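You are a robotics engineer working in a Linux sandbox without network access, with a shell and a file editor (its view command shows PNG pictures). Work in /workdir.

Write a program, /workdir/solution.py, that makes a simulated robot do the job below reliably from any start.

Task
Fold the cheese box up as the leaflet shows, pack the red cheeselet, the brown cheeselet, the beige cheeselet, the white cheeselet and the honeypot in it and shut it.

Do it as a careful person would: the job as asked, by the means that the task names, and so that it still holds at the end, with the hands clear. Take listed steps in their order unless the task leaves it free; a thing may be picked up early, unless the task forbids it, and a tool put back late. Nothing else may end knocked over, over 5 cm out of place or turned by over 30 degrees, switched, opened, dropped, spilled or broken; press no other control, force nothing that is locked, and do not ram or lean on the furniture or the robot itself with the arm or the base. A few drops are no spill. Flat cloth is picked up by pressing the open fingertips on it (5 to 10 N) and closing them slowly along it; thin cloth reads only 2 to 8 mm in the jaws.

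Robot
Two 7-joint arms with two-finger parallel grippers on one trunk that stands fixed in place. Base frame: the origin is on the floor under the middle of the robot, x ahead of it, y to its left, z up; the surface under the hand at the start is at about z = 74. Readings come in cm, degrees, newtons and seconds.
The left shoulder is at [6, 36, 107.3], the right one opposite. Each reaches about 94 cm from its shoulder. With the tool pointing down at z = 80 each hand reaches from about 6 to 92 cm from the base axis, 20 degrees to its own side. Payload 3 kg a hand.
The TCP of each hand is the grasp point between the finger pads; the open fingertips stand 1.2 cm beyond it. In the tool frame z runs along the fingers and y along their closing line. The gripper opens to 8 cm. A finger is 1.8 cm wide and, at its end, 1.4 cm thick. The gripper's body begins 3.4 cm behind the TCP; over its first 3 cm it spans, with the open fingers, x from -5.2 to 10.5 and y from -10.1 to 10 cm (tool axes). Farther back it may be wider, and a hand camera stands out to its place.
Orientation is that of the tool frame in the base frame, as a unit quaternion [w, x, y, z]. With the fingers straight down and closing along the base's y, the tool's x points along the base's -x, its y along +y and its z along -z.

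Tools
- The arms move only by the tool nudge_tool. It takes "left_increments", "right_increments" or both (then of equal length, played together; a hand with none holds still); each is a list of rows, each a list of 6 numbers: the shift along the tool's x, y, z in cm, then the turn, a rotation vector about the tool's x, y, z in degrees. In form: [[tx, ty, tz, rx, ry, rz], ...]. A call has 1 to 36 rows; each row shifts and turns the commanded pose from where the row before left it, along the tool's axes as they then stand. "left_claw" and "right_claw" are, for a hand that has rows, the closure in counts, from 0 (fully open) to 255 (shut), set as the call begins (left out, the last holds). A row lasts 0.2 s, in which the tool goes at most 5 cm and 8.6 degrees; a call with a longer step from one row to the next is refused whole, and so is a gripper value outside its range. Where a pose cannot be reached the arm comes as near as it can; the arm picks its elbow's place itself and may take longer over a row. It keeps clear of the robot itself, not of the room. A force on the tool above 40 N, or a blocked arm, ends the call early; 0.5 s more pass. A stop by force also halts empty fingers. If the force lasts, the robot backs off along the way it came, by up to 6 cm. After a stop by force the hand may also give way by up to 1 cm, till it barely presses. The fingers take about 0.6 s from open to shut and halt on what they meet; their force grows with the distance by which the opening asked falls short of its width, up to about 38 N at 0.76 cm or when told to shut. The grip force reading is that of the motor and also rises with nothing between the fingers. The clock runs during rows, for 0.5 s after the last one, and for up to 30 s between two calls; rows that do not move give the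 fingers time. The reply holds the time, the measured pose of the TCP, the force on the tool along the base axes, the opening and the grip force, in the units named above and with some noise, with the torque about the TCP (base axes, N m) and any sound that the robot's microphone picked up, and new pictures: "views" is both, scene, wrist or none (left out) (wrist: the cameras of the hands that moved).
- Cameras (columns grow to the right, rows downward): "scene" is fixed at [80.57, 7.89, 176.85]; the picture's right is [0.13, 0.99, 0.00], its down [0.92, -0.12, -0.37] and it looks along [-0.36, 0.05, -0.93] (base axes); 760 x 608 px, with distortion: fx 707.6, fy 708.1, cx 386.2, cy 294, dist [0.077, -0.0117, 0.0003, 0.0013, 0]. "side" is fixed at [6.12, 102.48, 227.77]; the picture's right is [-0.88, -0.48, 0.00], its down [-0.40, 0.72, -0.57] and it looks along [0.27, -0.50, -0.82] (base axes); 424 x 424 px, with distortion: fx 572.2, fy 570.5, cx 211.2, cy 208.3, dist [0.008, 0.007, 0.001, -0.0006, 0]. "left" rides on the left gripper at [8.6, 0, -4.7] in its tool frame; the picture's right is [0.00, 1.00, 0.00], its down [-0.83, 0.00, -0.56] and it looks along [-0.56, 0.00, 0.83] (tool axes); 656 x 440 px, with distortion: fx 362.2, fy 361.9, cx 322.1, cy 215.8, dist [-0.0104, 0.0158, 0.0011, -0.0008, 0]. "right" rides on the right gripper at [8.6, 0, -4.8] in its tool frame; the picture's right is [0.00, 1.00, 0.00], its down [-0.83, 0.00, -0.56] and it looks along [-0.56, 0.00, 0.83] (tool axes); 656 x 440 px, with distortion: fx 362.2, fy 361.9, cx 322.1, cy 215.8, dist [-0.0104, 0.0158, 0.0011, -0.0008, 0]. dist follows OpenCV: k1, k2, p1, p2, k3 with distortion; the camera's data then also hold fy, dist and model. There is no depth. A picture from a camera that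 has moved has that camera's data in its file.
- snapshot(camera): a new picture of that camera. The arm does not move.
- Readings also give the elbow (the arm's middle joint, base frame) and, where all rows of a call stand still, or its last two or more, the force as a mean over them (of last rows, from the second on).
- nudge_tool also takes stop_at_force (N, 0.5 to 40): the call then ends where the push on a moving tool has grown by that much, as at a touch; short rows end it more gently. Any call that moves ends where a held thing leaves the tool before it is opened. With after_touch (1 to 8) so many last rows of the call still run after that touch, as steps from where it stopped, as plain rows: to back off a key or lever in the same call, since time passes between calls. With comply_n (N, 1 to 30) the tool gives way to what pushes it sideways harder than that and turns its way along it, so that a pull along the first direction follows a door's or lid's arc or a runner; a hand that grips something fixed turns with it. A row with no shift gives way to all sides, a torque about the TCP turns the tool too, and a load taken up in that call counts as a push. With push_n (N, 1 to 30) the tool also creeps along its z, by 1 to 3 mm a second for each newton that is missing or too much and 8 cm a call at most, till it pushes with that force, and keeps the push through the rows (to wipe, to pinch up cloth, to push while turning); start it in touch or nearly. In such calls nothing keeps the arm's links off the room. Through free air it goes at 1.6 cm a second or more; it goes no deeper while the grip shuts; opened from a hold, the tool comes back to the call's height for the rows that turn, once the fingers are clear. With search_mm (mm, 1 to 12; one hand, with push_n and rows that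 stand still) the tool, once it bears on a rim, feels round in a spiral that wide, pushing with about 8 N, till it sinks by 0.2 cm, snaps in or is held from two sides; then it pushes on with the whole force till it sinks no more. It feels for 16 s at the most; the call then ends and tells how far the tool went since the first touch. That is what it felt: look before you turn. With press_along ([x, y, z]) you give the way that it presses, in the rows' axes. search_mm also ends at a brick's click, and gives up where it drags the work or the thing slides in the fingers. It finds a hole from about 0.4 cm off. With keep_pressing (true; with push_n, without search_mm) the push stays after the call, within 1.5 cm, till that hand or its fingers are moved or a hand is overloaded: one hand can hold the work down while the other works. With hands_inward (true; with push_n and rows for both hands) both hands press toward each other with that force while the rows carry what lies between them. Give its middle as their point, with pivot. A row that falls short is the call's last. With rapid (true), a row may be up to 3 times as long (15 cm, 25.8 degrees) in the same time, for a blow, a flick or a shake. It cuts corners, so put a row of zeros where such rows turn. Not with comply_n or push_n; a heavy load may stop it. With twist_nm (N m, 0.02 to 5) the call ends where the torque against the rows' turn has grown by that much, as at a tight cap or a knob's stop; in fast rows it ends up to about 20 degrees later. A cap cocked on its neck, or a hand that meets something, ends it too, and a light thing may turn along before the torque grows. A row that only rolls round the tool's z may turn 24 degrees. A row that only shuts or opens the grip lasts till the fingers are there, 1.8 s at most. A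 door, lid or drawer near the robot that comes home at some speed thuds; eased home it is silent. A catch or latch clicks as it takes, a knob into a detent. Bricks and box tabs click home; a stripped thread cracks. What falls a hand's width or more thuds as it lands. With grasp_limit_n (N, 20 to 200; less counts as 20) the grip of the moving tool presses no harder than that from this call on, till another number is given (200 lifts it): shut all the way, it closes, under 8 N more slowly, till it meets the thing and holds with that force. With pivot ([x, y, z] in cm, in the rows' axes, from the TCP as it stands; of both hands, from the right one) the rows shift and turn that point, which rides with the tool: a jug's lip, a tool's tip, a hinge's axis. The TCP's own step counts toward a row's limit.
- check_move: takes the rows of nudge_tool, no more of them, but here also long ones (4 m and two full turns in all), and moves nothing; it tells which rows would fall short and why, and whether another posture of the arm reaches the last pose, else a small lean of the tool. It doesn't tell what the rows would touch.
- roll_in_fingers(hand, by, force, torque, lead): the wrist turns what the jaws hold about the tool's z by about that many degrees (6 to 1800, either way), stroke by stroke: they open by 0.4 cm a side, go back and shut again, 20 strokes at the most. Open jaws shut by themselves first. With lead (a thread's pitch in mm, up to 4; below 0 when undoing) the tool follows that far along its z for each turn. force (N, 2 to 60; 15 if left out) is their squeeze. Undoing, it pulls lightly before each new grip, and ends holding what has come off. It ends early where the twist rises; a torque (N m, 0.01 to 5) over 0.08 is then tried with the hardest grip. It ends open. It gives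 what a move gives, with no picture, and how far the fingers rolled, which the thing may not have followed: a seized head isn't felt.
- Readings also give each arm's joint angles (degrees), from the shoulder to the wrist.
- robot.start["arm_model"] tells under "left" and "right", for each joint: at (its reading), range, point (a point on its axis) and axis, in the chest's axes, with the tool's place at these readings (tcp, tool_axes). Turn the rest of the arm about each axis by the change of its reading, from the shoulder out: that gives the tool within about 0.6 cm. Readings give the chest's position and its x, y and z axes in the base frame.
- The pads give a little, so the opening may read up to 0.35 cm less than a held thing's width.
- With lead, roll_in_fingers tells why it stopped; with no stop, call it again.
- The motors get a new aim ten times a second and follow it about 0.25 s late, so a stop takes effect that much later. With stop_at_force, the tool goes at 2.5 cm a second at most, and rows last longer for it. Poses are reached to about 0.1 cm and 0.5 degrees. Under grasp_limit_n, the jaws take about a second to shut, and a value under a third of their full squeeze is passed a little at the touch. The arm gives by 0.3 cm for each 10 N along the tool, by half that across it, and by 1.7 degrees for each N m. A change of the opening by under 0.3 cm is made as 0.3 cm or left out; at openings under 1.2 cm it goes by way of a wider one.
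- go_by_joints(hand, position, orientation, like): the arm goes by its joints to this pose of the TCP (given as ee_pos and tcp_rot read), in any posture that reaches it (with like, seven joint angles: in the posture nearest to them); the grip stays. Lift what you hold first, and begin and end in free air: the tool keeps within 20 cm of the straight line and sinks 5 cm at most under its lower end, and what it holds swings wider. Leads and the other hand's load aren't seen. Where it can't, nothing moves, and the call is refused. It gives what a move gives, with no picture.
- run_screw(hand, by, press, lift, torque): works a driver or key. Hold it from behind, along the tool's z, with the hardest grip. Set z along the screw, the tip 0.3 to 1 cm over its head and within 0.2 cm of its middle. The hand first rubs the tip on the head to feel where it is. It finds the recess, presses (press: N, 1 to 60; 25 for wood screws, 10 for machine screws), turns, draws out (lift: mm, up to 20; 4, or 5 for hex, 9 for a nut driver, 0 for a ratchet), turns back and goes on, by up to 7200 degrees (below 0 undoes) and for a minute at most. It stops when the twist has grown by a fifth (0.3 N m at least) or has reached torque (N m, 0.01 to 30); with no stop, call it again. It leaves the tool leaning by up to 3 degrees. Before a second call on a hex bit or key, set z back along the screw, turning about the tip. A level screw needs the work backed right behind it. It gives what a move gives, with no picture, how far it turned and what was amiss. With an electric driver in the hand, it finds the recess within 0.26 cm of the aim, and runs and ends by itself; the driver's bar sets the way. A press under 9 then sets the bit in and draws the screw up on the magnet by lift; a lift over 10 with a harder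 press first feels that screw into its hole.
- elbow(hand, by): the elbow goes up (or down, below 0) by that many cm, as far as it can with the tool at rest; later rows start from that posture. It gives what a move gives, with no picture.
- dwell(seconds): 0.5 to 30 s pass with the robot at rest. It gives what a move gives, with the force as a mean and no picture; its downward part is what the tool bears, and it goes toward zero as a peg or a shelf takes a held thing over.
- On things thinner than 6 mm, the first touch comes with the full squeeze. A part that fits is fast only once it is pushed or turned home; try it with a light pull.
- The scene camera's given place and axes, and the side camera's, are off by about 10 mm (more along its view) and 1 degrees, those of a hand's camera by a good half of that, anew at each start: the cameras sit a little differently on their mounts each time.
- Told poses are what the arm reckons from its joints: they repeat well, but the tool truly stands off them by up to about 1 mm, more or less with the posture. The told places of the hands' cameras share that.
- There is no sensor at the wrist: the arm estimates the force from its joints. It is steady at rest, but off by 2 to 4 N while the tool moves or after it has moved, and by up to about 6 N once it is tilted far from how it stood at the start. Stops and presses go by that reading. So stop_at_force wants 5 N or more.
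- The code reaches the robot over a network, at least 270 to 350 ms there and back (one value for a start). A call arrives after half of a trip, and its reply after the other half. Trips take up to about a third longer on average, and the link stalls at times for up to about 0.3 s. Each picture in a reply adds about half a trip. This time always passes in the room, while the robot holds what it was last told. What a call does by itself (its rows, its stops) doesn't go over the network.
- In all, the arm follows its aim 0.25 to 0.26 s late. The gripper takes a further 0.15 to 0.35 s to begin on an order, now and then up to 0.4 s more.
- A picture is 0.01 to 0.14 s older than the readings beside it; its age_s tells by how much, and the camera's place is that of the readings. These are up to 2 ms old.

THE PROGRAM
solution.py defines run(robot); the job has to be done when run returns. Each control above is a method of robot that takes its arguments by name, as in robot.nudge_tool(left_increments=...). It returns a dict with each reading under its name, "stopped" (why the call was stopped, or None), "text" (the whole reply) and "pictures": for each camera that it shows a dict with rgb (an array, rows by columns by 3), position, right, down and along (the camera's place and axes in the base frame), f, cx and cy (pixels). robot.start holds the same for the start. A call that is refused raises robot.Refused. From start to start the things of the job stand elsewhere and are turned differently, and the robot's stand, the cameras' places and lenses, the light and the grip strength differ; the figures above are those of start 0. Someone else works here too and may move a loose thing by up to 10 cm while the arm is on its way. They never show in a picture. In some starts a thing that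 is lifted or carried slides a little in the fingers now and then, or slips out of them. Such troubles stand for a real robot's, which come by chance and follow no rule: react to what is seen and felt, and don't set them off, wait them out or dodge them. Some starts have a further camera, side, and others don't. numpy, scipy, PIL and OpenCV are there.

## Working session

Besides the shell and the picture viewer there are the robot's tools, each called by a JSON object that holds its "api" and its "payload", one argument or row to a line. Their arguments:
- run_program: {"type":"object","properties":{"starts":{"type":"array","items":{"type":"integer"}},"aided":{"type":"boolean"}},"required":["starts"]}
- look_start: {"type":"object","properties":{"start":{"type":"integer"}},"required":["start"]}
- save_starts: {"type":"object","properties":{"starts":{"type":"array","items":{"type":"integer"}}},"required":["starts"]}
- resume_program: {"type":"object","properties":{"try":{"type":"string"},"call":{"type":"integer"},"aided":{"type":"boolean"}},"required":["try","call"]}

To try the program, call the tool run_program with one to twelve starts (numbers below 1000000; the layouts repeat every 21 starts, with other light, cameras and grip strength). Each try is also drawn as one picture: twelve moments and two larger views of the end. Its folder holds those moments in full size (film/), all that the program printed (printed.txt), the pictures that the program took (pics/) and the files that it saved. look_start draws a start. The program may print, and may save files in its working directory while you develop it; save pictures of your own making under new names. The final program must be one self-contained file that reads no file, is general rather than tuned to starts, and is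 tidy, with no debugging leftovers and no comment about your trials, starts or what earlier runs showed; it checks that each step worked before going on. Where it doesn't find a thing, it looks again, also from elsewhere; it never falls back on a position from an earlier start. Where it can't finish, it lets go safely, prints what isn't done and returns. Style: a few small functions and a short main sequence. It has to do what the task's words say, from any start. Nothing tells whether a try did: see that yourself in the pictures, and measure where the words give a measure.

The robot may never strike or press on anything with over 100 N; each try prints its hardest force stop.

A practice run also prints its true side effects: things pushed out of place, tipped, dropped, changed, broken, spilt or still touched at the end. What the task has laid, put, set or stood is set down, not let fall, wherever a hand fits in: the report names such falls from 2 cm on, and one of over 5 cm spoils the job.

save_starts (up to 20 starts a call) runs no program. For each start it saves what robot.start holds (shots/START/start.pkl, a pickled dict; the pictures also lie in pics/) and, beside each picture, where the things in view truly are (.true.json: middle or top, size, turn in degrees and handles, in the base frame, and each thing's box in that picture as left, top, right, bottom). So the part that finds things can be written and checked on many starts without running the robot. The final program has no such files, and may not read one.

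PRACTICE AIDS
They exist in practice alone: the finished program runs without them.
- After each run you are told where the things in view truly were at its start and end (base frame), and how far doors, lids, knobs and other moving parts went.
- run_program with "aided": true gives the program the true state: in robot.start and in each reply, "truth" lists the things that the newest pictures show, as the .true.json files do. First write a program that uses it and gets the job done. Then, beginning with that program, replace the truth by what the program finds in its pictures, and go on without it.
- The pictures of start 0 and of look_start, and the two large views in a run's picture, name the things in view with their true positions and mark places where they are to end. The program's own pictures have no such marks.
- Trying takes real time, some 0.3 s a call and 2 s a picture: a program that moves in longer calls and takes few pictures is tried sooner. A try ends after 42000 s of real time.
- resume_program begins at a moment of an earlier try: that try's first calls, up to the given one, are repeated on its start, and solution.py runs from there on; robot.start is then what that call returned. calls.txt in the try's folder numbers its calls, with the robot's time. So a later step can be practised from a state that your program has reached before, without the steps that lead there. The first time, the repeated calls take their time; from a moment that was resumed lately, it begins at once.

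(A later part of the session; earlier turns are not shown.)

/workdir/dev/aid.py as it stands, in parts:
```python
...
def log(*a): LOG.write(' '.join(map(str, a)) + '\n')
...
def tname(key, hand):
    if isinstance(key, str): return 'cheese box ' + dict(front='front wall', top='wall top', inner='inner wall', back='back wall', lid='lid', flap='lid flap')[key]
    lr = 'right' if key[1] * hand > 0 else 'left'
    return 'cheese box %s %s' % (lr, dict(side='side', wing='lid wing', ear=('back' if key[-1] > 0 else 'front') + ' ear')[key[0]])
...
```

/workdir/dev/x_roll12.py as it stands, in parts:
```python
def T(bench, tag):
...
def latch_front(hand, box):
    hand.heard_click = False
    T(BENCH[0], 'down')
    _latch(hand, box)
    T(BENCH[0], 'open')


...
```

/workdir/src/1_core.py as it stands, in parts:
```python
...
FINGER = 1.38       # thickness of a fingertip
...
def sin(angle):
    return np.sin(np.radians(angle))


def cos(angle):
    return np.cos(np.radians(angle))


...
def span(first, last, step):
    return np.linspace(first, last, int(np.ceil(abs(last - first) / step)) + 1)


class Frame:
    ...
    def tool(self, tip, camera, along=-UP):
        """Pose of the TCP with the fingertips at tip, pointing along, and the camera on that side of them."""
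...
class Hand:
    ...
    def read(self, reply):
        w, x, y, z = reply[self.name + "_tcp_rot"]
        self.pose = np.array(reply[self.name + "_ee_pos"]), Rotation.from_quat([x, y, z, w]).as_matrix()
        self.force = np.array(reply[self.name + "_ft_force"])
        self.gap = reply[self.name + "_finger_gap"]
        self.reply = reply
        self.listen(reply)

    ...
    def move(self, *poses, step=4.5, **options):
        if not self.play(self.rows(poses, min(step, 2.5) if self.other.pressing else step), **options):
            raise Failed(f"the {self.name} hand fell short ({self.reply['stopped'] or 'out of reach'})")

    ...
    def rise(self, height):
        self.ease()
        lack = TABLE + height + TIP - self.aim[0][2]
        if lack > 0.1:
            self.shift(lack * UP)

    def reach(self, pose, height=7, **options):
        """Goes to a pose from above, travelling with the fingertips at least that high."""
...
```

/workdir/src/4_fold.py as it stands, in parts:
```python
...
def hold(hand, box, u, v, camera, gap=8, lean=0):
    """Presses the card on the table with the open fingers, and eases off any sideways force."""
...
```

```bash
cd /workdir && ls runs | tail -40 | tr '\n' ' '; echo; for r in 086_start52 086_start48 083_start51 083_start49 083_start53; do echo "== $r"; awk '/RES > start_front/{p=1} p{print} /RES > turn_ear/{if(p)exit}' runs/$r/log.txt | sed -E 's/  +/ /g; s/\[ /[/g; s/ \]/]/g; s/ q \[[^]]*\]//; s/ err \[[^]]*\]//; s/ r[0-9.]+ F/ F/; s/STOP stopped in row ([0-9]+)[^:]*: the force on the tool changed[^[]*/TOUCH\1/; s/ tip//; s/^RES //' | awk '/roll_front/{p=1} p||/look|^T /{print}' | head -32 | cut -c1-150; done
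```

```text
081_start36 081_start37 081_start39 082_start10 082_start11 082_start13 082_start14 082_start18 082_start19 082_start22 082_start6 082_start7 082_start9 083_start43 083_start44 083_start48 083_start49 083_start50 083_start51 083_start52 083_start53 083_start55 083_start56 083_start60 083_start61 084_start49 085_start49 086_start43 086_start44 086_start48 086_start49 086_start50 086_start51 086_start52 086_start53 086_start55 086_start56 086_start60 086_start61 087_start52 
== 086_start52
look #355 t917 [54.6 4.3 186.5] FR=18 e--=74(+2) 
T before [-28.71 29.98] F [-0. 1.] g7.99 box [-0.1 -0.1] FR=18 TO=0 IN=0 e--=74 e+-=75 
> roll_front
#358 t930 R 10 [-0.09 15.51 6.89] F [0.6 0.6 -1.] g7.97/0 oF [-0.5 -1.1 2.2] 
#359 t931 R 2 [0. 15.45 1.57] F [0.7 -0.2 0.4] g7.97/0 oF [0.8 -1.9 1.1] 
#360 t934 R 14 [0.07 15.42 0.28] F [1.3 0. 0.3] g7.99/0 oF [0.3 -3. 1.9] TOUCH12
#361 t936 R 4 [0.07 15.42 0.27] F [-2.7 1.8 12.3] g7.99/0 oF [0.7 -2.8 1.4] 
#362 t938 R 4 [0.07 15.42 0.27] F [-0.8 0.9 13.9] g7.99/0 oF [1. -3.3 1.5] 
#363 t939 R 4 [0.07 15.42 0.27] F [-0.8 0.9 13.9] g7.99/0 oF [1. -3.1 1.7] 
#364 t943 L 12 [0.06 -23.82 12.] F [-0.6 -0.5 1.5] g3.32/0 oF [-0.6 0.1 13.7] 
#365 t944 L 5 [-0.08 -23.78 1.37] F [0.3 -2.2 1.] g3.32/0 oF [-1.2 0.8 14.3] 
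#367 t954 L 39 [-0.09 -7.92 6.] F [-2.3 -6.8 17.] g3.24/0 oF [0. 0.7 13.] 
#368 t956 L 4 [-0.07 -7.91 5.81] F [-4. -7.8 24.8] g3.24/0 oF [-0.6 1.1 15.8] 
#369 t958 L 8 [-0.08 -8.03 5.85] F [-2.2 -6.8 14.] g3.24/0 oF [-0.6 0.9 13.8] 
#370 t960 L 4 [-0.1 -8.02 5.67] F [-4.9 -7.8 20.1] g3.21/0 oF [-0.4 0.9 14.9] 
#371 t964 L 14 [-0.14 -7.95 5.6] F [-3.6 -1.3 9.1] g3.32/0 oF [-0.4 0.7 13.5] 
#372 t965 L 4 [-0.15 -7.97 5.32] F [-5.7 -2.6 13.4] g3.27/0 oF [-0.2 0.6 13.3] 
#373 t968 L 8 [-0.11 -7.96 5.54] F [-0.1 -1.1 5.6] g3.32/0 oF [-0.5 0.5 13.6] 
#374 t973 L 21 [-0.01 -7.88 2.01] F [-0.3 1.8 9.] g3.35/2 oF [-0.3 0.5 13.6] 
#375 t974 R 2 [-0.04 15.49 1.12] F [2.1 -0.8 -2.] g7.97/0 oF [-0.4 0.1 3.5] 
#376 t976 R 3 [-0.01 15.56 13.] F [0.2 0.2 -1.9] g7.97/0 oF [0.2 -1.7 1.2] 
T down [-7.88 2.01] F [2. 9.] g3.35 box [-0.2 -0.5] FR=89 TO=45 IN=102 s-=86 s+=86 e--=89 e+-=89 
#378 t978 L 3 [-0.08 -8.4 1.43] F [0. -0.9 8.4] g2.24/4 oF [0.4 -0.1 -2.] 
#379 t979 L 2 [-0.11 -8.85 1.23] F [-0.7 -2.8 2.6] g0.89/35 oF [0.6 0.2 -2.4] 
#380 t981 L 4 [-0.06 -8.88 1.27] F [-0.4 0.1 1.3] g0.89/35 oF [0.6 0.5 -2.1] 
#381 t983 L 5 [-0.05 -8.84 1.31] F [0.3 -3.6 2.4] g0.89/35 oF [0.7 0.5 -1.3] 
#382 t984 L 4 [-0.09 -8.88 1.27] F [0.4 -0.6 1.5] g0.89/35 oF [0.9 0.7 -0.4] 
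#383 t986 L 5 [-0.04 -8.86 1.33] F [0.5 -1.6 4.6] g0.89/35 oF [1.4 0.9 0.3] 
#384 t988 L 1 [-0.06 -8.87 1.28] F [0.1 -1.3 1.3] g1.35/2 oF [1.3 1. 0.2] 
#385 t990 L 6 [0. -8.87 0.92] F [-1. -0.8 1.6] g1.38/2 oF [1.4 0.9 0.2] TOUCH5
#386 t992 L 4 [0.04 -8.85 0.87] F [-2.6 -3.4 20.5] g1.43/4 oF [1.3 0.9 0.2] 
#387 t993 L 1 [0.07 -8.84 0.86] F [-1.2 -5.7 21.3] g0.92/35 oF [1.3 0.9 0.3] 
== 086_start48
look #368 t972 [52.6 4.3 184.1] FR=18 w+=1(+2) 
T before [-28.61 30.] F [-1. 0.] g7.96 box [-0.1 -0.2] FR=18 TO=2 IN=0 e--=76 e+-=78 
> roll_front
#371 t985 R 11 [0.2 15.63 7.01] F [-0.5 -0.4 -0.1] g8.00/0 oF [-1.7 -0. 0.8] 
#372 t986 R 2 [0. 15.46 1.45] F [-0.7 -0.5 -1.4] g8.00/0 oF [-1.3 -0.6 0.3] 
#373 t990 R 14 [-0.05 15.46 0.28] F [-0.3 -1.9 0.2] g8.00/0 oF [-0.9 -0.5 1.4] TOUCH11
#374 t991 R 4 [-0.01 15.49 0.26] F [-4.2 0.7 12.9] g7.96/0 oF [-0.7 -0.6 1.3] 
#375 t993 R 4 [-0.01 15.49 0.26] F [-2.2 -0.8 14.2] g7.96/0 oF [-0.9 -0.5 1.5] 
#376 t995 R 4 [-0.01 15.48 0.26] F [-2.1 -0.6 14.1] g7.96/0 oF [-0.6 -0.3 1.1] 
#377 t998 L 12 [0.01 -23.87 12.01] F [-1.8 -0.1 -0.2] g3.31/0 oF [-2.1 -1.3 14.2] 
#378 t1000 L 5 [0.02 -23.82 1.2] F [-1.4 -0. 1.3] g3.31/0 oF [-1.9 -0.8 14.1] 
#380 t1010 L 39 [-0. -7.96 5.82] F [-5.8 -7.3 16.6] g3.20/0 oF [-0.5 0.8 13.5] 
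#381 t1011 L 4 [0.01 -7.93 5.66] F [-8.5 -9.6 25.1] g3.16/0 oF [0.1 0.8 13.1] 
#382 t1014 L 8 [-0. -7.9 5.7] F [-3. -4.6 9.6] g3.24/0 oF [-1. 0.9 13.8] 
#383 t1016 L 4 [-0.02 -7.87 5.47] F [-4.6 -7.3 17.5] g3.24/0 oF [-0.4 1. 13.4] 
#384 t1020 L 14 [-0.02 -7.82 5.51] F [-2. -1.4 4.1] g3.31/0 oF [-1. 0.8 13.9] 
#385 t1021 L 4 [-0. -7.81 5.2] F [-2.3 -2.4 8.] g3.28/0 oF [-0.8 0.8 13.6] 
#386 t1024 L 8 [-0.02 -7.83 5.49] F [-1.7 -0.3 3.7] g3.31/0 oF [-1. 0.8 14.] 
#387 t1029 L 21 [-0.02 -7.89 1.66] F [-0.6 0.5 3.6] g3.28/1 oF [-1.2 0.6 14.1] 
#388 t1030 R 2 [-0.11 15.5 1.11] F [0.2 -1.6 -1.4] g8.00/0 oF [-0.9 0.4 1.6] 
#389 t1032 R 3 [-0.1 15.51 13.02] F [-0.6 -0.9 -1.] g8.00/0 oF [-0.9 -0.3 0.1] 
T down [-7.89 1.66] F [0. 4.] g3.28 box [0. -0.2] FR=88 TO=60 IN=89 s-=87 s+=87 e--=89 e+-=89 
#391 t1034 L 3 [0.03 -8.32 1.2] F [-2. 0.2 3.1] g2.11/2 oF [-1.1 -1.2 -0.7] 
#392 t1036 L 2 [0.08 -8.7 1.19] F [-1.3 -0.9 0.2] g0.90/32 oF [-1.2 -1.2 -0.7] 
#393 t1038 L 4 [0.03 -8.73 1.22] F [-0.7 -0.3 1.7] g0.90/32 oF [-1. -1.5 -0.4] 
#394 t1040 L 5 [0.07 -8.76 1.28] F [-1.8 -0.7 3.5] g0.90/32 oF [-1. -0.8 0.] 
#395 t1041 L 4 [-0. -8.76 1.23] F [-1.1 0. 1.1] g0.90/32 oF [-0.8 -0.8 0.] 
#396 t1043 L 5 [0.05 -8.79 1.21] F [0. -0.6 3.4] g0.90/32 oF [-0.6 -0.8 0.3] 
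#397 t1045 L 1 [0.04 -8.76 1.2] F [0. -0.3 0.5] g1.05/5 oF [-0.4 -0.8 0.4] 
#398 t1047 L 6 [0.1 -8.77 0.93] F [-1.2 -0.4 1.] g1.29/3 oF [-0.6 -1. 0.5] TOUCH6
#399 t1049 L 4 [0.14 -8.74 0.82] F [-3.6 -1.8 19.8] g1.33/4 oF [-0.4 -1.1 0.5] 
#400 t1051 L 1 [0.14 -8.78 0.75] F [-2.4 -1.1 14.4] g0.94/32 oF [-0.5 -1.1 0.5] 
== 083_start51
look #410 t1024 [53.3 3.4 183.] FR=19 whi[1.1 -0.1]
> roll_front
#411 t1034 R 11 [0.11 15.55 6.92] F [0.3 1.9 -0.3] g7.98/0 oF [1.7 -0.5 -0.7] 
#412 t1036 R 2 [-0.04 15.39 1.52] F [-0.1 1.5 0.3] g7.98/0 oF [-0.1 -1.1 -0.5] 
#413 t1039 R 14 [-0.01 15.45 0.32] F [1.9 1.6 0.6] g7.98/0 oF [-0.4 -1.1 -0.5] TOUCH11
#414 t1040 R 4 [0. 15.44 0.28] F [-2.4 4.4 15.9] g7.99/0 oF [-0.5 -1.2 -0.6] 
#415 t1042 R 4 [-0. 15.44 0.28] F [0. 1.1 14.7] g7.99/0 oF [-0.4 -1.1 -0.6] 
#416 t1044 R 4 [0.01 15.44 0.28] F [0.8 0.6 12.1] g7.99/0 oF [-0.4 -1.2 -0.6] 
#417 t1047 L 12 [0.05 -23.85 12.02] F [-1.4 -0.7 0.3] g3.29/0 oF [-0.8 1.6 15.9] 
#418 t1049 L 5 [-0.04 -23.84 1.25] F [-1.1 -1.6 -1.1] g3.29/0 oF [-0.7 1.7 15.2] 
#420 t1059 L 39 [-0.06 -8.09 5.82] F [-3.6 -9. 15.4] g3.17/0 oF [1.1 3.2 14.] 
#421 t1061 L 4 [-0.07 -8.09 5.65] F [-6.2 -11.6 24.2] g3.14/0 oF [1.5 3.4 13.9] 
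#422 t1063 L 8 [-0.09 -8.03 5.72] F [-4.4 -7.5 10.2] g3.20/0 oF [0.9 3.3 14.4] 
#423 t1065 L 4 [-0.08 -8.04 5.5] F [-4.6 -7.5 16.1] g3.20/0 oF [1.2 3.2 14.2] 
#424 t1069 L 14 [-0.08 -7.94 5.54] F [0.5 0.6 4.1] g3.29/0 oF [0.5 3.3 14.6] 
#425 t1070 L 4 [-0.07 -7.89 5.17] F [-1.3 1. 7.6] g3.31/1 oF [0.6 3.3 14.6] 
#426 t1073 L 8 [-0.09 -7.93 5.53] F [-0.1 0.3 5.1] g3.29/0 oF [0.6 3.2 14.7] 
#427 t1078 L 21 [-0.07 -7.99 1.76] F [-2.5 -0.4 4.6] g3.32/0 oF [1.2 3.1 13.7] 
#428 t1079 R 2 [-0.05 15.57 1.18] F [1.9 1.4 -0.9] g7.98/0 oF [-2.3 0.2 3.9] 
#429 t1081 R 3 [-0.06 15.62 13.05] F [1.2 -0.8 0.3] g7.98/0 oF [-1. -1.8 3.2] 
#430 t1082 L 3 [-0.04 -8.32 1.54] F [-1.1 0.1 12.3] g2.36/9 oF [1.3 -0.8 0.4] 
#431 t1084 L 2 [-0.03 -8.54 1.56] F [-3.4 2.4 9.5] g2.13/30 oF [1.1 -0.7 0.2] 
#432 t1087 L 4 [-0. -8.9 1.55] F [-2.6 -0.5 6.4] g1.40/26 oF [1.5 -0.5 -0.3] 
#433 t1089 L 5 [0. -8.84 1.44] F [0.3 -4.1 4.] g0.93/30 oF [1.2 -0.9 -0.1] 
#434 t1091 L 4 [-0.03 -8.91 1.44] F [-1.3 2. 6.4] g0.92/30 oF [1.2 -0.6 -0.1] 
#435 t1092 L 5 [0. -8.87 1.41] F [-1.1 -0.7 2.8] g0.93/30 oF [0.5 -0.9 -0.7] 
#436 t1094 L 1 [0.01 -8.85 1.41] F [2.2 -1.2 3.8] g0.92/30 oF [0.5 -0.9 -0.7] 
#437 t1096 L 1 [-0.01 -8.87 1.41] F [0.6 -0.8 -2.6] g4.02/0 oF [0.5 -0.9 -0.7] 
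#438 t1097 L 2 [-0.03 -8.9 6.98] F [-1.3 -0.4 -0.5] g4.02/0 oF [-0.2 -0.6 -0.8] 
#439 t1098 L 1 [-0.05 -8.87 6.97] F [-1.1 -0.1 -0.2] g4.02/0 oF [-0.2 -0.4 -1.1] 
#440 t1099 L 1 [-0.03 -8.78 6.97] F [-0. -1.3 -0.7] g4.02/0 oF [-0.1 -0.4 -1.] 
#441 t1101 L 1 [-0.03 -8.78 6.97] F [0.1 -1.4 -0.6] g0.00/22 oF [-0.1 -0.4 -1.1] 
== 083_start49
look #374 t894 [55.1 4.2 -174.4] FR=19 e+-=75(+2) 
> roll_front
#375 t904 R 11 [-0. 15.59 6.96] F [0.3 -1.6 -1.] g7.99/0 oF [1.1 -1.6 0.7] 
#376 t905 R 2 [-0.08 15.48 1.46] F [-0. -1.8 0.4] g7.99/0 oF [1.6 0.3 1.] 
#377 t908 R 14 [-0.02 15.52 0.3] F [0.1 -1.3 -0.1] g7.99/0 oF [1.7 -0.4 0.9] TOUCH12
#378 t910 R 4 [-0.01 15.5 0.28] F [-4.1 1. 12.7] g7.99/0 oF [1.7 -0.4 1.2] 
#379 t911 R 4 [-0. 15.5 0.28] F [-2. 0.7 14.] g7.99/0 oF [1.7 -0.9 1.2] 
#380 t913 R 4 [-0. 15.5 0.28] F [-2.1 0.6 14.] g7.99/0 oF [1.8 -0.6 0.8] 
#381 t916 L 12 [0. -23.77 11.99] F [2.6 -0.8 1.5] g3.37/0 oF [-1.9 0.3 13.7] 
#382 t918 L 5 [0.04 -23.71 1.71] F [0.7 -0.9 2.] g3.37/0 oF [-2.1 0.7 14.6] 
#384 t927 L 39 [-0.01 -7.94 5.99] F [-2.2 -7.5 16.8] g3.22/0 oF [1.1 0.1 14.7] 
#385 t929 L 4 [0.01 -7.93 5.79] F [-5.3 -9.3 24.8] g3.18/0 oF [1.5 0.1 14.4] 
#386 t931 L 8 [0.01 -7.93 5.89] F [-0.7 -5.8 12.] g3.26/0 oF [0.7 0.2 15.] 
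#387 t933 L 4 [-0.01 -7.95 5.64] F [-3.5 -6. 19.2] g3.22/0 oF [1.1 0.2 14.8] 
#388 t936 L 14 [-0.04 -7.88 5.68] F [0.1 -2.2 6.2] g3.33/0 oF [1.5 -0.5 12.8] 
#389 t938 L 4 [-0.05 -7.87 5.33] F [0.3 -2.1 9.8] g3.33/0 oF [1.4 -0.1 13.8] 
#390 t940 L 8 [-0.05 -7.88 5.58] F [1.2 -0.2 4.5] g3.37/0 oF [1.1 -0.4 13.] 
#391 t945 L 21 [-0.06 -7.91 1.73] F [0.6 -0.1 3.6] g3.37/1 oF [0.4 0.2 14.8] 
#392 t947 R 2 [-0.15 15.55 1.12] F [0. -1.1 -1.7] g7.99/0 oF [1.7 -0.5 2.8] 
#393 t948 R 3 [-0.15 15.62 13.02] F [1.9 0.6 -1.1] g7.99/0 oF [2. -1.9 0.9] 
#394 t950 L 3 [0.02 -8.36 1.44] F [0.9 -0.8 4.7] g2.26/3 oF [0.3 0. -0.7] 
#395 t952 L 2 [-0. -8.76 1.3] F [1.2 -0.3 -0.8] g0.89/24 oF [0.3 0.1 -0.8] 
#396 t953 L 4 [-0.01 -8.8 1.33] F [0.9 -1.9 0.6] g0.89/24 oF [0.4 -0.4 -1.2] 
#397 t955 L 5 [-0.03 -8.82 1.32] F [2.9 -0.3 3.] g0.93/24 oF [0.9 0.3 -1.3] 
#398 t956 L 4 [0.05 -8.79 1.32] F [1.8 -1.6 1.] g0.89/24 oF [-0.1 0.1 -1.9] 
#399 t958 L 5 [0.04 -8.83 1.38] F [2.1 -1.9 2.6] g0.93/24 oF [-0.8 0. -2.1] 
#400 t959 L 1 [-0.02 -8.77 1.28] F [0.9 0.1 0.2] g0.89/24 oF [-0.5 0.2 -1.8] 
#401 t961 L 1 [0. -8.82 1.22] F [1.5 -0.8 1.1] g4.03/1 oF [-0.7 -0.1 -1.9] 
#402 t963 L 2 [-0.07 -8.88 6.99] F [1.9 -0.9 -1.1] g4.22/5 oF [0.1 -1.2 -1.3] 
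#403 t964 L 1 [-0.07 -8.8 7.06] F [1.4 -1.6 -1.2] g4.18/6 oF [0.1 -1.1 -1.3] 
#404 t966 L 1 [0.05 -8.83 7.06] F [2.3 -1.4 0.6] g4.18/7 oF [0.3 -0.9 -0.8] 
#405 t968 L 1 [0.04 -8.8 7.04] F [1.8 -0.8 -0.7] g1.96/20 oF [0.5 -0.9 -0.9] 
== 083_start53
look #314 t786 [51.5 2.8 -178.1] FR=18 e+-=75(+3) 
> roll_front
#315 t794 R 11 [-0.02 15.47 6.99] F [1.9 1.4 -0.2] g7.96/0 oF [-0.6 0.6 -2.2] 
#316 t796 R 2 [0. 15.5 1.48] F [1.3 0.9 0.6] g7.96/0 oF [-1. -1.1 -2.5] 
#317 t799 R 14 [0.1 15.52 0.3] F [1.1 0.1 1.6] g7.96/0 oF [-1.2 -1.3 -2.9] TOUCH11
#318 t800 R 4 [0.1 15.51 0.28] F [-1.9 2.9 14.5] g7.96/0 oF [-1.2 -1.3 -2.9] 
#319 t802 R 4 [0.11 15.51 0.28] F [1.8 1.2 13.3] g7.96/0 oF [-1.3 -1.4 -2.7] 
#320 t804 R 4 [0.1 15.51 0.28] F [-0.7 0.6 13.8] g7.96/0 oF [-1.3 -1.4 -2.8] 
#321 t807 L 11 [-0.01 -23.8 11.93] F [-2.1 -1.4 0.3] g3.28/0 oF [-0.6 0.2 13.5] 
#322 t809 L 5 [-0.02 -23.87 1.23] F [-0.8 -0.5 0.3] g3.28/0 oF [-0.8 1. 14.1] 
#324 t818 L 39 [0.05 -7.91 5.76] F [-4.9 -3.9 12.] g3.24/0 oF [0.5 0.9 13.2] 
#325 t820 L 4 [0.03 -7.91 5.5] F [-6.2 -6.6 18.3] g3.21/0 oF [0.6 1.2 13.] 
#326 t822 L 8 [0.04 -7.92 5.52] F [-1.5 -1.1 5.1] g3.26/0 oF [-0.2 1.2 13.6] 
#327 t824 L 4 [0.06 -7.91 5.24] F [-3.9 -0.8 10.] g3.26/0 oF [0.2 1.2 13.4] 
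#328 t828 L 14 [0.04 -7.95 5.48] F [-2.2 0.1 4.6] g3.28/0 oF [-0. 1.1 13.3] 
#329 t829 L 4 [0.05 -7.93 5.07] F [-2.8 0.6 5.] g3.28/1 oF [-0.2 1.3 13.7] 
#330 t832 L 8 [0.03 -7.94 5.47] F [-1.9 -1.2 5.] g3.28/0 oF [-0.2 1.1 13.8] 
#331 t837 L 21 [-0.04 -7.87 1.72] F [-0.6 0.7 3.6] g3.29/1 oF [-0.2 1. 13.7] 
#332 t838 R 2 [-0.02 15.56 1.2] F [1.5 0.9 0.4] g7.96/0 oF [-1.9 0.3 2.6] 
#333 t840 R 3 [0.02 15.66 12.93] F [1.7 1.9 -0.8] g7.96/0 oF [-1.2 -0.7 0.6] 
#334 t841 L 3 [0.09 -8.25 1.55] F [-2.3 3.5 8.7] g2.33/8 oF [1.5 1.7 -0.3] 
#335 t843 L 2 [0.11 -8.72 1.55] F [-1.3 1.3 5.4] g0.92/43 oF [1.2 1.2 -0.2] 
#336 t844 L 4 [0.12 -8.86 1.56] F [-1.9 -1.1 5.8] g0.92/43 oF [1.2 1.5 -0.3] 
#337 t846 L 5 [0.13 -8.76 1.51] F [-1.2 0.6 5.4] g0.94/43 oF [1.1 1.6 0.] 
#338 t848 L 4 [0.11 -8.85 1.55] F [-0.5 0.5 4.2] g0.92/43 oF [1.5 1.3 -0.2] 
#339 t850 L 5 [0.13 -8.74 1.53] F [-1.5 -0.3 7.] g0.94/43 oF [1.5 1.2 0.1] 
#340 t851 L 1 [0.14 -8.75 1.52] F [-2.5 -1.8 10.2] g0.92/43 oF [1.5 1.4 0.] 
#341 t853 L 1 [0.14 -8.77 1.51] F [-0.9 -0.6 -0.6] g4.02/0 oF [1.5 1.4 0.1] 
#342 t854 L 2 [0. -8.84 6.94] F [-0.9 0.1 0.3] g4.02/0 oF [1.3 1.3 0.] 
#343 t855 L 1 [0.01 -8.81 7.01] F [-0.9 0.4 0.2] g4.02/0 oF [1.3 1.4 0.1] 
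#344 t856 L 1 [-0. -8.8 7.] F [-0.9 0.5 0.2] g4.02/0 oF [1.3 1.4 0.1] 
#345 t858 L 1 [0.01 -8.81 7.] F [-1. 0.6 0.2] g0.00/31 oF [1.3 1.3 0.1] 
```

```bash
cd /workdir && dev/tt 087 170; cat dev/x_now.py | sed -n 15,70p; for r in 086_start43 086_start44 086_start49 086_start50 086_start51 086_start53 086_start55 086_start56 086_start60 086_start61; do echo $r; dev/tt $r | grep -E "sides|before|down|open|end" | cut -c1-150; done
```

```text
up [-11.19 9.21] F [-4 1] g3.29 box [-0 -0.1] FR=91 TO=8 IN=7 e--=92 e+-=92 
over45 [-9.2 8.19] F [-3 5] g3.29 box [-0 -0.1] FR=95 TO=25 IN=13 e--=110 e+-=111 
over70 [-8.21 6.88] F [-1 7] g3.32 box [-0 -0.1] FR=94 TO=48 IN=14 e--=111 e+-=111 
over90 [-7.94 5.84] F [-4 14] g3.29 box [-0 -0.1] FR=94 TO=54 IN=26 e--=115 e+-=115 
press [-7.9 5.6] F [-6 21] g3.27 box [-0 -0.1] FR=93 TO=55 IN=30 e--=115 e+-=115 
back [-8.22 6.4] F [-4 3] g3.29 box [-0 -0.1] FR=91 TO=52 IN=23 e--=97 e+-=97 
press [-8.04 5.29] F [-6 14] g3.24 box [-0 -0.1] FR=91 TO=54 IN=41 e--=97 e+-=97 
back [-8.59 7.33] F [-2 2] g3.29 box [-0 -0.1] FR=90 TO=40 IN=24 e--=92 e+-=92 
press [-7.97 5.12] F [-0 9] g3.32 box [-0 -0.1] FR=90 TO=61 IN=38 e--=95 e+-=95 
back [-8.19 6.46] F [-2 2] g3.32 box [-0 -0.1] FR=90 TO=49 IN=28 e--=92 e+-=92 
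z4.8 [-8.09 5.03] F [-1 5] g3.32 box [-0 -0.1] FR=88 TO=66 IN=36 e--=92 e+-=92 
z4.4 [-8.03 4.68] F [-1 6] g3.32 box [-0 -0.1] FR=89 TO=70 IN=38 e--=93 e+-=93 
z4.0 [-8.07 4.21] F [0 6] g3.32 box [-0 -0.1] FR=90 TO=79 IN=38 e--=93 e+-=93 
z3.5 [-8.1 3.76] F [-0 6] g3.32 box [-0 -0.1] FR=90 TO=89 IN=36 e--=93 e+-=93 
z3.0 [-8.05 3.21] F [-0 5] g3.32 box [-0 -0.1] FR=90 TO=97 IN=35 e--=91 e+-=91 
z2.4 [-8.06 2.57] F [1 5] g3.35 box [-0 -0.1] FR=90 TO=98 IN=42 e--=90 e+-=90 
z1.6 [-8 1.81] F [-0 4] g3.35 box [-0 -0.1] FR=90 TO=98 IN=49 e--=90 e+-=90 
palm15 [-8.02 0.47] F [1 2] g3.35 box [-0 -0.1] FR=89 TO=97 IN=58 e--=90 e+-=90 
palm25 [-8.06 0.46] F [1 4] g3.35 box [-0 -0.1] FR=89 TO=96 IN=58 e--=90 e+-=90 
palm32 [-8.07 0.49] F [1 3] g3.35 box [-0 -0.1] FR=89 TO=96 IN=58 e--=90 e+-=90 
palm37 [-8.01 0.47] F [0 2] g3.35 box [-0 -0.1] FR=89 TO=96 IN=57 e--=90 e+-=90 


def fold_tray(bench):
    box, hand = bench.box, bench.front
    at = lambda v, z: box.tool([0, v - 1.65 - FINGER, z], -U)
    up = lambda angle: at(-9.15 - 10.2 * cos(angle), 10.2 * sin(angle) - 0.95)
    over = lambda first, last: [at(-8.8 + 3.9 * sin(angle), 5.3 + 3.9 * cos(angle)) for angle in span(first, last, 5)]
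    hold(bench.rear, box, 0, 15.5, -U)
    start = min(box.angle["front"], 60) - 6
    hand.reach((up(start)[0] - 1.7 * box.axes @ V, up(start)[1]), 12, gap=3.3)
    hand.move(*[up(angle) for angle in span(start, 96, 4)])
    T(bench, 'up')
    for a, b in ((10, 45), (45, 70), (70, 90)):
        hand.move(*over(a, b))
        T(bench, 'over%d' % b)
    for back in (75, 60, 75):
        hand.move(at(-4.9, 4.8), step=0.15)
        T(bench, 'press')
        hand.move(*over(90, back))
        T(bench, 'back')
        hand.move(*over(back, 90))
    for z in (4.8, 4.4, 4.0, 3.5, 3.0, 2.4, 1.6):
        hand.move(at(-5, z), step=0.2, stop_at_force=20)
        T(bench, 'z%.1f' % z)
    for force in (15, 25, 32, 37):
        hand.feel(-2 * UP, force=force, step=0.08)
        T(bench, 'palm%d' % force)
    raise SystemExit

_run2 = run
def run(robot):
    try: _run2(robot)
    except SystemExit: pass
086_start43
RES PRINT To push the blank to its place: the fingers did not get down beside the honeypot.
sides [-28.69 30.05] F [0 -2] g8.00 box [-0.1 -0.2] FR=-0 TO=-0 IN=0 e--=-13 e+-=-10 
before [-28.78 30.01] F [1 -1] g7.97 box [-0.1 -0.2] FR=19 TO=0 IN=1 e--=77 e+-=76 
down [-7.89 1.68] F [2 4] g3.30 box [-0 -0.4] FR=88 TO=50 IN=98 s-=86 s+=86 e--=89 e+-=89 
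open [-8.81 1.21] F [1 -0] g7.99 box [-0.1 -0.6] FR=58 TO=41 IN=74 s-=88 s+=87 e--=87 e+-=86 
086_start44
sides [-28.65 29.98] F [1 -1] g8.01 box [0 -0.1] FR=-0 TO=-0 IN=0 e--=-10 e+-=-12 
before [-29.01 29.99] F [2 -0] g8.01 box [-0 -0] FR=19 TO=0 IN=0 e--=75 e+-=74 
down [-7.88 1.83] F [2 4] g3.35 box [-0.1 -0.3] FR=88 TO=50 IN=98 s-=86 s+=86 e--=89 e+-=89 
open [-8.78 1.19] F [-0 -0] g7.99 box [-0.1 -0.9] FR=59 TO=40 IN=73 s-=87 s+=88 e--=86 e+-=87 
086_start49
sides [-29.27 30.05] F [0 1] g7.99 box [-0 -0.1] FR=-0 TO=-0 IN=0 e--=-1 e+-=-1 
before [-29.26 29.94] F [-1 0] g7.96 box [-0.1 -0.1] FR=19 TO=0 IN=1 e--=73 e+-=75 
down [-7.96 1.85] F [1 3] g3.33 box [-0.1 -0.3] FR=88 TO=45 IN=101 s-=86 s+=86 e--=89 e+-=89 
open [-8.79 1.22] F [-2 0] g7.96 box [-0.1 -0] FR=90 TO=70 IN=109 s-=88 s+=88 e--=90 e+-=90 
end [-29.47 29.91] F [-1 1] g7.96 box [-0.1 -0.1] FR=90 TO=70 IN=109 e--=90 e+-=90 
086_start50
sides [-28.46 29.98] F [1 -0] g7.99 box [-0 -0.2] FR=-0 TO=-0 IN=0 e--=-1 e+-=-1 
before [-28.71 29.95] F [2 -1] g7.99 box [-0.1 -0.1] FR=18 TO=0 IN=1 e--=74 e+-=75 
down [-7.83 2.13] F [5 14] g3.41 box [-0.1 -0.4] FR=89 TO=43 IN=103 s-=86 s+=86 e--=89 e+-=89 
open [-8.77 1.17] F [-0 -1] g7.97 box [-0.3 -0.7] FR=61 TO=40 IN=72 s-=86 s+=85 e--=86 e+-=85 
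086_start51
sides [-29.49 30.08] F [-1 -1] g7.96 box [-0 -0.1] FR=-0 TO=-0 IN=0 e--=-1 e+-=-1 
before [-29.82 30.05] F [-2 -1] g8.00 box [-0 -0.1] FR=19 TO=0 IN=0 e--=75 e+-=74 
down [-7.92 1.95] F [3 8] g3.34 box [-0 -0.4] FR=88 TO=47 IN=100 s-=86 s+=86 e--=89 e+-=89 
086_start53
sides [-28.82 30.05] F [2 -1] g7.96 box [0 0] FR=-0 TO=-0 IN=0 e--=-7 e+-=-1 
before [-29.06 29.9] F [1 -3] g8.00 box [-0 0.1] FR=18 TO=0 IN=0 e--=74 e+-=74 
down [-7.83 1.98] F [2 5] g3.31 box [-0 -0.2] FR=88 TO=46 IN=101 s-=86 s+=86 e--=89 e+-=89 
open [-8.78 1.15] F [2 -2] g8.00 box [-0 0.1] FR=90 TO=71 IN=108 s-=88 s+=88 e--=90 e+-=90 
end [-29.02 30.06] F [1 -2] g8.00 box [-0 0] FR=90 TO=71 IN=108 e--=90 e+-=90 
086_start55
sides [-28.62 30.04] F [-0 1] g7.96 box [0 -0] FR=-0 TO=-0 IN=0 e--=-1 e+-=-1 
before [-28.78 29.87] F [-0 1] g8.00 box [0 0] FR=18 TO=0 IN=0 e--=75 e+-=73 
down [-7.78 1.9] F [3 9] g3.39 box [0 -0.4] FR=88 TO=45 IN=102 s-=86 s+=86 e--=89 e+-=89 
open [-8.88 1.4] F [0 1] g7.96 box [-0.3 -1] FR=56 TO=41 IN=72 s-=84 s+=85 e--=84 e+-=84 
end [-27.75 30.07] F [0 2] g7.96 box [0 0.1] FR=53 TO=41 IN=70 e--=83 e+-=84 
086_start56
sides [-29.31 30.05] F [1 0] g8.00 box [0.2 -0.2] FR=-0 TO=-0 IN=0 e--=-2 e+-=-1 
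before [-29.21 29.99] F [1 1] g7.97 box [0.2 -0.2] FR=19 TO=0 IN=0 e--=76 e+-=75 
down [-8.07 1.87] F [2 4] g3.25 box [0.2 -0.3] FR=88 TO=45 IN=102 s-=86 s+=86 e--=89 e+-=89 
086_start60
sides [-28.73 30.07] F [-0 -0] g8.01 box [-0.2 -0] FR=-0 TO=-0 IN=0 e--=-6 e+-=-10 
before [-28.91 30.07] F [2 -1] g8.01 box [-0.1 -0] FR=18 TO=0 IN=0 e--=74 e+-=76 
down [-7.8 2.01] F [2 9] g3.32 box [-0.2 -0.1] FR=88 TO=48 IN=100 s-=86 s+=86 e--=89 e+-=89 
086_start61
sides [-29.76 29.91] F [1 -2] g7.99 box [-0 -0.2] FR=-0 TO=-0 IN=0 e--=-8 e+-=-1 
before [-29.77 30.01] F [1 0] g7.99 box [0.1 -0.1] FR=18 TO=0 IN=0 e--=76 e+-=74 
down [-7.85 1.96] F [1 6] g3.15 box [0.1 -0.2] FR=89 TO=45 IN=103 s-=86 s+=86 e--=89 e+-=89 
```

```bash
cd /workdir && ls runs/086_start48 runs/083_start48; diff <(sed '/development wrapper/,$d' runs/083_start48/solution.py) <(sed '/development wrapper/,$d' runs/086_start48/solution.py) | head -80
```

```text
runs/083_start48:
calls.txt
film
film.png
log.txt
pics
printed.txt
shots.pkl
solution.py
states.pkl

runs/086_start48:
calls.txt
film
film.png
log.txt
pics
printed.txt
shots.pkl
solution.py
states.pkl
1024,1029d1023
< def latch_again(bench):
<     bench.front.reach(bench.box.tool([0, -8.6, 7], -U), gap=4)
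<     bench.front.shift(-5.4 * UP, step=0.5, stop_at_force=12)
<     latch_front(bench.front, bench.box)
< 
< 
1031,1046c1025,1047
<     """Squeezes and rocks the doubled wall, which lies between the fingers, and presses its tabs home."""
<     at = lambda v, lean: box.tool([0, v, 1.2], -U, sin(lean) * V - sin(4) * U - UP)
<     hand.move(at(-8.4, 0), gap=2.2, step=0.2)
<     hand.move(at(-8.7, 0), gap=0, step=0.2)
<     for lean in (8, -3, 8, -3):
<         hand.move(*[at(-8.8, lean * part) for part in (1 / 3, 2 / 3, 1, 1)])
<     hand.move(at(-8.8, 0))
<     hand.grip(4)
<     press_wall(hand, box)
< 
< 
< def press_wall(hand, box):
<     hand.reach(box.tool([0, -8.8, 7], -U, -sin(4) * U - UP))
<     hand.grip(0)
<     hand.feel(-2.5 * UP, force=15)
<     hand.press(20)
---
>     """Squeezes and rocks the doubled wall, which lies between the fingers, and presses it down till its tabs click."""
>     at = lambda v, lean=0: box.tool([0, v, 1.2], -U, sin(lean) * V - sin(4) * U - UP)
>     hand.heard_click = False
>     hand.move(at(-8.4), gap=2.2, step=0.2)
>     for force in (20, 24, 28, 28):
>         hand.move(at(-8.7), gap=0, step=0.2)
>         for lean in (8, -3, 8, -3):
>             hand.move(*[at(-8.8, lean * part) for part in (1 / 3, 2 / 3, 1, 1)])
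>         hand.move(at(-8.8), gap=1.3)
>         hand.feel(-0.8 * UP, force=10)
>         hand.press(force)
>         hand.grip(0)
>         hand.grip(1.3)
>         hand.ease()
>         if hand.heard_click:
>             break
>     hand.grip(8)
> 
> 
> def press_wall(bench):
>     bench.front.reach(bench.box.tool([0, -8.8, 7], -U, -sin(4) * U - UP), gap=0)
>     bench.front.feel(-2.5 * UP, force=15)
>     bench.front.press(20)
1223,1224d1223
<     for hand in bench.hands:
<         hand.heard_click = False
1227d1225
<     ensure(bench, "click the tabs home", lambda: any(hand.heard_click for hand in bench.hands), latch_again)
1240c1238
<     press_wall(bench.front, bench.box)
---
>     press_wall(bench)
```

```bash
cd /workdir && for r in 083_start48 086_start48 083_start60 086_start60 083_start43 086_start43; do echo "== $r"; awk '/RES > start_side/{p=1} p{print} /RES > roll_front/{if(p)exit}' runs/$r/log.txt | grep "^RES" | sed -E 's/^RES //; s/  +/ /g; s/\[ /[/g; s/ err \[[^]]*\]//; s/look #[0-9]+ //; s/\[[^]]*\]//g' | tr '\n' ' ' | sed 's/> /\n  /g' | cut -c1-110 | tr '\n' '|'; echo; done
```

```text
== 083_start48
|  start_side -1 t390  BA~4 s-~20 w+=-0(+4)  |  start_side 1 t466  s-~25 w-=1(+3) s+~19 w+=2(+3)  |  raise_side 1 125 0 t515  w-=1 s+~60 w+=1(+3)  |  raise_side 1 160 15 t581  s+~88 e+-=-12 e++~-12 w+=1(+2)  |  raise_side -1 125 0 t630  s-~51 w+=1(+3)  |  raise_side -1 160 15 t698  s-~89 e--=-13 e-+~-11 w-=1 w+=1(+3)  |  pinch_ear 1 t750  LI=-1 FL=1 e++~46 w+=1(+3)  |  turn_ear 1 -1 t795  s+~79 e+-=76 w+=1(+3)  |  pinch_ear -1 t849  LI=-0 e-+~47 w+=1(+3)  |  turn_ear -1 -1 t895  s-~82 e--=76 w+=1(+2)  |  start_front t951  FR=19 w+=1(+2)  |  roll_front |
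== 086_start48
|  start_side -1 t381  BA~4 s-~20 w+=-0(+4)  |  start_side 1 t460  s-~26 w-=1(+3) s+~19 w+=1(+3)  |  raise_side 1 125 0 t515  w-=1 s+~58 w+=1(+3)  |  raise_side 1 160 15 t584  s+~88 e+-=-12 e++~-11 w+=1(+2)  |  raise_side -1 125 0 t638  s-~52 w-=1(+3) e+-=-12(-2) w+=1(+2)  |  raise_side -1 160 15 t705  s-~89 e--=-13 e-+~-12 w-=1 e+-=-12(-2) w+=1(+3)  T sides tip  F  g8.00 box  FR=-0|  pinch_ear 1 t762  LI=-0 e+-=-12(-2) e++~47 w+=1  |  turn_ear 1 -1 t812  s+~79 e+-=78  |  pinch_ear -1 t868  e-+~48 w+=1  |  turn_ear -1 -1 t915  s-~82 e--=76  |  start_front t972  FR=18 w+=1(+2)  T before tip  F  g7.96 box  FR=18 TO=2 IN=0 e--=76 e+-=78  |  roll_front |
== 083_start60
|  start_side -1 t323  BA~3 LI=-2 s-~20 w+=0(+3)  |  start_side 1 t396  s-~25 w-=1(+2) s+~19  |  raise_side 1 125 0 t444  LI=-2 w-=1 s+~56 w+=1(+2)  |  raise_side 1 160 15 t509  s+~88 e+-=-10(-3) e++~-10 w+=1  |  raise_side -1 125 0 t557  s-~54 e-+~2 e+-=-10(-3)  |  raise_side -1 160 15 t621  s-~89 e--=-13 e-+~-12 w-=1 e+-=-10(-3)  |  pinch_ear 1 t672  e+-=-10(-3) e++~47  |  turn_ear 1 -1 t717  s+~78 e+-=76  |  pinch_ear -1 t766  e-+~48  |  turn_ear -1 -1 t809  s-~82 e--=75(+3)  |  start_front t865  FR=18 e--=75(+3)  |  roll_front |
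== 086_start60
|  start_side -1 t310  BA~4 LI=-2 s-~19 w+=0(+2)  |  start_side 1 PRINT To fold the panel ('side', 1): the fingers did not meet the card's edge. t362  w-=1(+2) s|  start_side 1 t437  s-~24 w-=1(+2) s+~19  |  raise_side 1 125 0 t488  FR=-1 w-=1 s+~57 w+=1(+2)  |  raise_side 1 160 15 t556  s+~88 e+-=-10(-3) e++~-11 w+=1  |  raise_side -1 125 0 t608  s-~47 e-+~4 e+-=-10(-3)  |  raise_side -1 160 15 t676  s-~87 e--=-6(-2) e-+~-7 w-=1 e+-=-10(-3)  T sides tip  F  g8.01 box  FR=-0 TO=-0 |  pinch_ear 1 t730  BA~1 LI=-0 FL=1 e--=-6(-2) e+-=-10(-3) e++~47 w+=1  |  turn_ear 1 -1 t776  e--=-6(-2) s+~79 e+-=76  |  pinch_ear -1 t827  e--=-6(-2) e-+~47  |  turn_ear -1 -1 t872  s-~81 e--=74(+2)  |  start_front t930  FR=18 e--=74(+3)  T before tip  F  g8.01 box  FR=18 TO=0 IN=0 e--=74 e+-=76  |  roll_front |
== 083_start43
|  start_side -1 t406  BA~3 LI=-2(+2) s-~16 e-+~4 w+=0(+2)  |  start_side 1 t482  s-~21 s+~17  |  raise_side 1 125 0 t532  BA~1 LI=-2(+2) s+~60  |  raise_side 1 160 15 t597  LI=-2 s+~89 e+-=-11 e++~-11  |  raise_side -1 125 0 t648  s-~57  |  raise_side -1 160 15 t714  s-~90 e--=-17 e-+~-12  |  pinch_ear 1 t765  BA~-0 e++~47  |  turn_ear 1 -1 t808  s+~81 e+-=76  |  pinch_ear -1 t862  e-+~47  |  turn_ear -1 -1 t907  s-~83 e--=75  |  start_front t964  FR=18  |  roll_front |
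== 086_start43
|  start_side -1 t430  BA~3 LI=-2(+2) s-~18 w+=0(+2)  |  start_side 1 t509  s-~25 s+~19  |  raise_side 1 125 0 t563  LI=-2(+2) s+~60  |  raise_side 1 160 15 t629  LI=-2 s+~88 e+-=-10 e++~-10  |  raise_side -1 125 0 t679  s-~55  |  raise_side -1 160 15 t744  s-~89 e--=-13 e-+~-12  T sides tip  F  g8.00 box  FR=-0 TO=-0 IN=0 e--=-13 e+-=-1|  pinch_ear 1 t798  e++~46 w+=1  |  turn_ear 1 -1 t843  s+~79 e+-=76  |  pinch_ear -1 t896  e-+~47  |  turn_ear -1 -1 t942  s-~81 e--=77  |  start_front t1000  FR=19  T before tip  F  g7.97 box  FR=19 TO=0 IN=1 e--=77 e+-=76  |  roll_front |
```

```bash
cd /workdir
python3 - <<'EOF'
s=open('/workdir/dev/x_head.txt').read()
s=s.replace("""    if any(tname(k, bench.box.hand) not in S for k in keys[:5]):
        r = bench.robot.r.snapshot(camera=hand.name); bench.robot.n += 1
        S.update({t['name']: t for t in r['truth']})
""","""    for cam in (hand.name, hand.other.name):
        if any(tname(k, bench.box.hand) not in S for k in keys[:5]):
            r = bench.robot.r.snapshot(camera=cam); bench.robot.n += 1
            S.update({t['name']: t for t in r['truth']})
""")
open('/workdir/dev/x_head.txt','w').write(s)
EOF
dev/xx 086_start52 355 <<'EOF'
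def fold_tray(bench):
    box, hand = bench.box, bench.front
    log('RES T sides', box.angle['side',1], box.angle['side',-1])
    at = lambda v, z, gap=3.3: box.tool([0, v - gap / 2 - FINGER, z], -U)
    up = lambda angle: at(-9.15 - 10.2 * cos(angle), 10.2 * sin(angle) - 0.95)
    over = lambda first, last: [at(-8.8 + 3.9 * sin(angle), 5.3 + 3.9 * cos(angle)) for angle in span(first, last, 5)]
    hold(bench.rear, box, 0, 15.5, -U)
    start = min(box.angle["front"], 60) - 6
    hand.reach((up(start)[0] - 1.7 * box.axes @ V, up(start)[1]), 12, gap=3.3)
    hand.move(*[up(angle) for angle in span(start, 96, 4)], *over(10, 90))
    for back in (75, 60, 75):
        hand.move(at(-4.9, 4.8), step=0.15)
        hand.move(*over(90, back), *over(back, 90))
    hand.move(at(-4.9, 4.8), at(-5, 4.2), at(-5, 1.6), step=0.2, stop_at_force=20)
    T(bench, 'down')
    hand.move(at(-5, 4.5), step=0.5)
    T(bench, 'up again')
    hand.move(at(-6.2, 4.5, 2.1), gap=2.1, step=0.2)
    T(bench, 'narrow')
    for z in (4.1, 3.7, 3.3):
        hand.move(at(-6.2, z, 2.1), step=0.15, stop_at_force=25)
        T(bench, 'z%.1f' % z)
    hand.move(at(-5, 3.3), gap=3.3, step=0.2)
    hand.move(at(-5, 1.6), step=0.2, stop_at_force=20)
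    T(bench, 'down')
    bench.rear.rise(13)
    latch_front(hand, box)
    T(bench, 'open')
    raise SystemExit
EOF
```

```text
(no output)
```

{"api": "resume_program", "payload": {
  "try": "086_start52",
  "call": 355,
  "aided": true
}}

```text
start 52: the program ran to its end; ended at 980 s after 31 calls; force stops 0; side effects: none; picture: runs/088_start52/film.png
truly, at the start (base frame, cm): cheese box middle [57.8, 5.2, 74.1], turned 133.0 degrees; red cheeselet middle [69.1, 46.4, 75.2], turned 49.0 degrees; cheese box inside top [57.7, 5.1, 74.3], turned 133.0 degrees; brown cheeselet middle [56.3, 41.8, 75.2], turned -52.0 degrees; beige cheeselet middle [70.2, 31.1, 75.2], turned -110.0 degrees; white cheeselet middle [69.7, -37.7, 75.2], turned -136.0 degrees; honeypot middle [62.2, -25.0, 75.5], turned -13.0 degrees; cheese box left back ear middle [57.0, -10.8, 74.1], turned to 0.0 degrees (shut 90.0, open 0.0); cheese box left lid wing middle [48.0, -17.9, 74.1], turned to 0.0 degrees (shut 90.0, open 0.0); cheese box back wall middle [49.4, -2.7, 74.1], turned to -0.0 degrees (shut 90.0, open 0.0); cheese box lid middle [41.3, -10.4, 74.1], turned to 0.0 degrees (shut 90.0, open 0.0); cheese box left side middle [65.4, -2.8, 74.1], turned to 0.0 degrees (shut 90.0, open 0.0); cheese box lid flap middle [33.6, -17.7, 74.1], turned to 0.0 degrees (shut 90.0, open 0.0); cheese box right front ear middle [58.7, 21.4, 74.1], turned to -0.0 degrees (shut 90.0, open 0.0); cheese box right side middle [50.2, 13.3, 74.1], turned to 0.0 degrees (shut 90.0, open 0.0); cheese box right lid wing middle [34.1, -3.3, 74.1], turned to 0.0 degrees (shut 90.0, open 0.0)
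truly, at the end (base frame, cm): cheese box middle [54.6, 4.4, 74.2], turned -173.0 degrees; red cheeselet middle [69.1, 46.4, 75.2], turned 49.0 degrees; cheese box inside top [54.6, 4.2, 74.3], turned -173.0 degrees; brown cheeselet middle [56.3, 41.8, 75.2], turned -52.0 degrees; beige cheeselet middle [72.1, 37.1, 75.2], turned -111.0 degrees; white cheeselet middle [69.0, -41.0, 75.2], turned -136.0 degrees; honeypot middle [56.9, -41.2, 75.5], turned -15.0 degrees; cheese box inner wall middle [53.4, 14.6, 80.4], turned to 55.4 degrees (shut 90.0, open 0.0); cheese box wall top middle [53.2, 16.4, 78.5], turned to 28.5 degrees (shut 90.0, open 0.0); cheese box back wall middle [55.9, -7.1, 74.1], turned to -0.0 degrees (shut 90.0, open 0.0); cheese box front wall middle [53.4, 14.9, 76.2], turned to 54.5 degrees (shut 90.0, open 0.0); cheese box right back ear middle [48.9, -7.0, 76.8], turned to 47.6 degrees (shut 90.0, open 0.0); cheese box left back ear middle [62.7, -5.4, 76.8], turned to 47.1 degrees (shut 90.0, open 0.0); cheese box left front ear middle [59.5, 14.2, 76.9], turned to 83.2 degrees (shut 90.0, open 0.0); cheese box right front ear middle [47.5, 12.8, 76.9], turned to 82.8 degrees (shut 90.0, open 0.0); cheese box lid middle [57.2, -18.2, 74.1], turned to 0.0 degrees (shut 90.0, open 0.0)
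truly, parts that move: cheese box left back ear turns from 90 (shut) to 0 (open) degrees: 0 at the start, 0 to 47.2 on the way, 47.1 at the end; cheese box left lid wing turns from 90 (shut) to 0 (open) degrees: 0 at the start, 0 to 1.3 on the way, 1.3 at the end; cheese box back wall turns from 90 (shut) to 0 (open) degrees: -0 at the start, -0 to 1.2 on the way, -0 at the end; cheese box lid turns from 90 (shut) to 0 (open) degrees: 0 at the start, 0 to 0 on the way, 0 at the end; cheese box left side turns from 90 (shut) to 0 (open) degrees: 0 at the start, 0 to 76.3 on the way, 76.3 at the end; cheese box lid flap turns from 90 (shut) to 0 (open) degrees: 0 at the start, 0 to 1.4 on the way, 1.4 at the end; cheese box right front ear turns from 90 (shut) to 0 (open) degrees: -0 at the start, -0 to 128.2 on the way, 82.8 at the end; cheese box right side turns from 90 (shut) to 0 (open) degrees: 0 at the start, 0 to 76.8 on the way, 76.8 at the end
Stopped: the left hand fell short (stopped in row 3 (left hand): the held thing left the tool; the commanded pose is now the measured one). Not done: fold the tray, fold the lid, pack the box, shut the box.
```

```bash
cd /workdir && dev/tt 088 170; dev/z 088 8
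```

```text
sides 76.9391699853514 77.77804695783878
down [-7.74 2.18] F [3 14] g3.38 box [-0 -0.1] FR=89 TO=46 IN=102 e--=89 e+-=89 
up again [-8.07 4.59] F [-0 1] g3.35 box [-0 -0.1] 1 FR=84 TO=40 IN=83 e--=89 e+-=89 
RES PRINT Stopped: the left hand fell short (stopped in row 3 (left hand): the held thing left the tool; the commanded pose is now the measured one) Not done: fold the tr
T up again [-8.07 4.59] F [-0. 1.] g3.35 box [-0. -0.1] 1 FR=84 TO=40 IN=83 e--=89 e+-=89 
#382 t973 L 3 [-0.02 -8.57 4.48] F [0.8 0.9 0.1] g2.08/4 STOP stopped in row 3 (left hand): the held thing left the tool; the commanded pose is now th
PRINT Stopped: the left hand fell short (stopped in row 3 (left hand): the held thing left the tool; the commanded pose is now the measured one). Not 
#383 t974 L 1 [-0.03 -8.57 4.58] F [1.3 -1.3 2.7] g3.56/0 
#384 t976 L 5 [-0.1 -8.59 9.51] F [0.3 -0.6 1.4] g3.56/0 
#385 t978 R 2 [-0.15 15.47 1.13] F [1. 0.5 -1.5] g7.97/0 
#386 t980 R 5 [-0.12 15.5 6.12] F [0.7 -0.2 -2.3] g7.97/0 
END call 386
```

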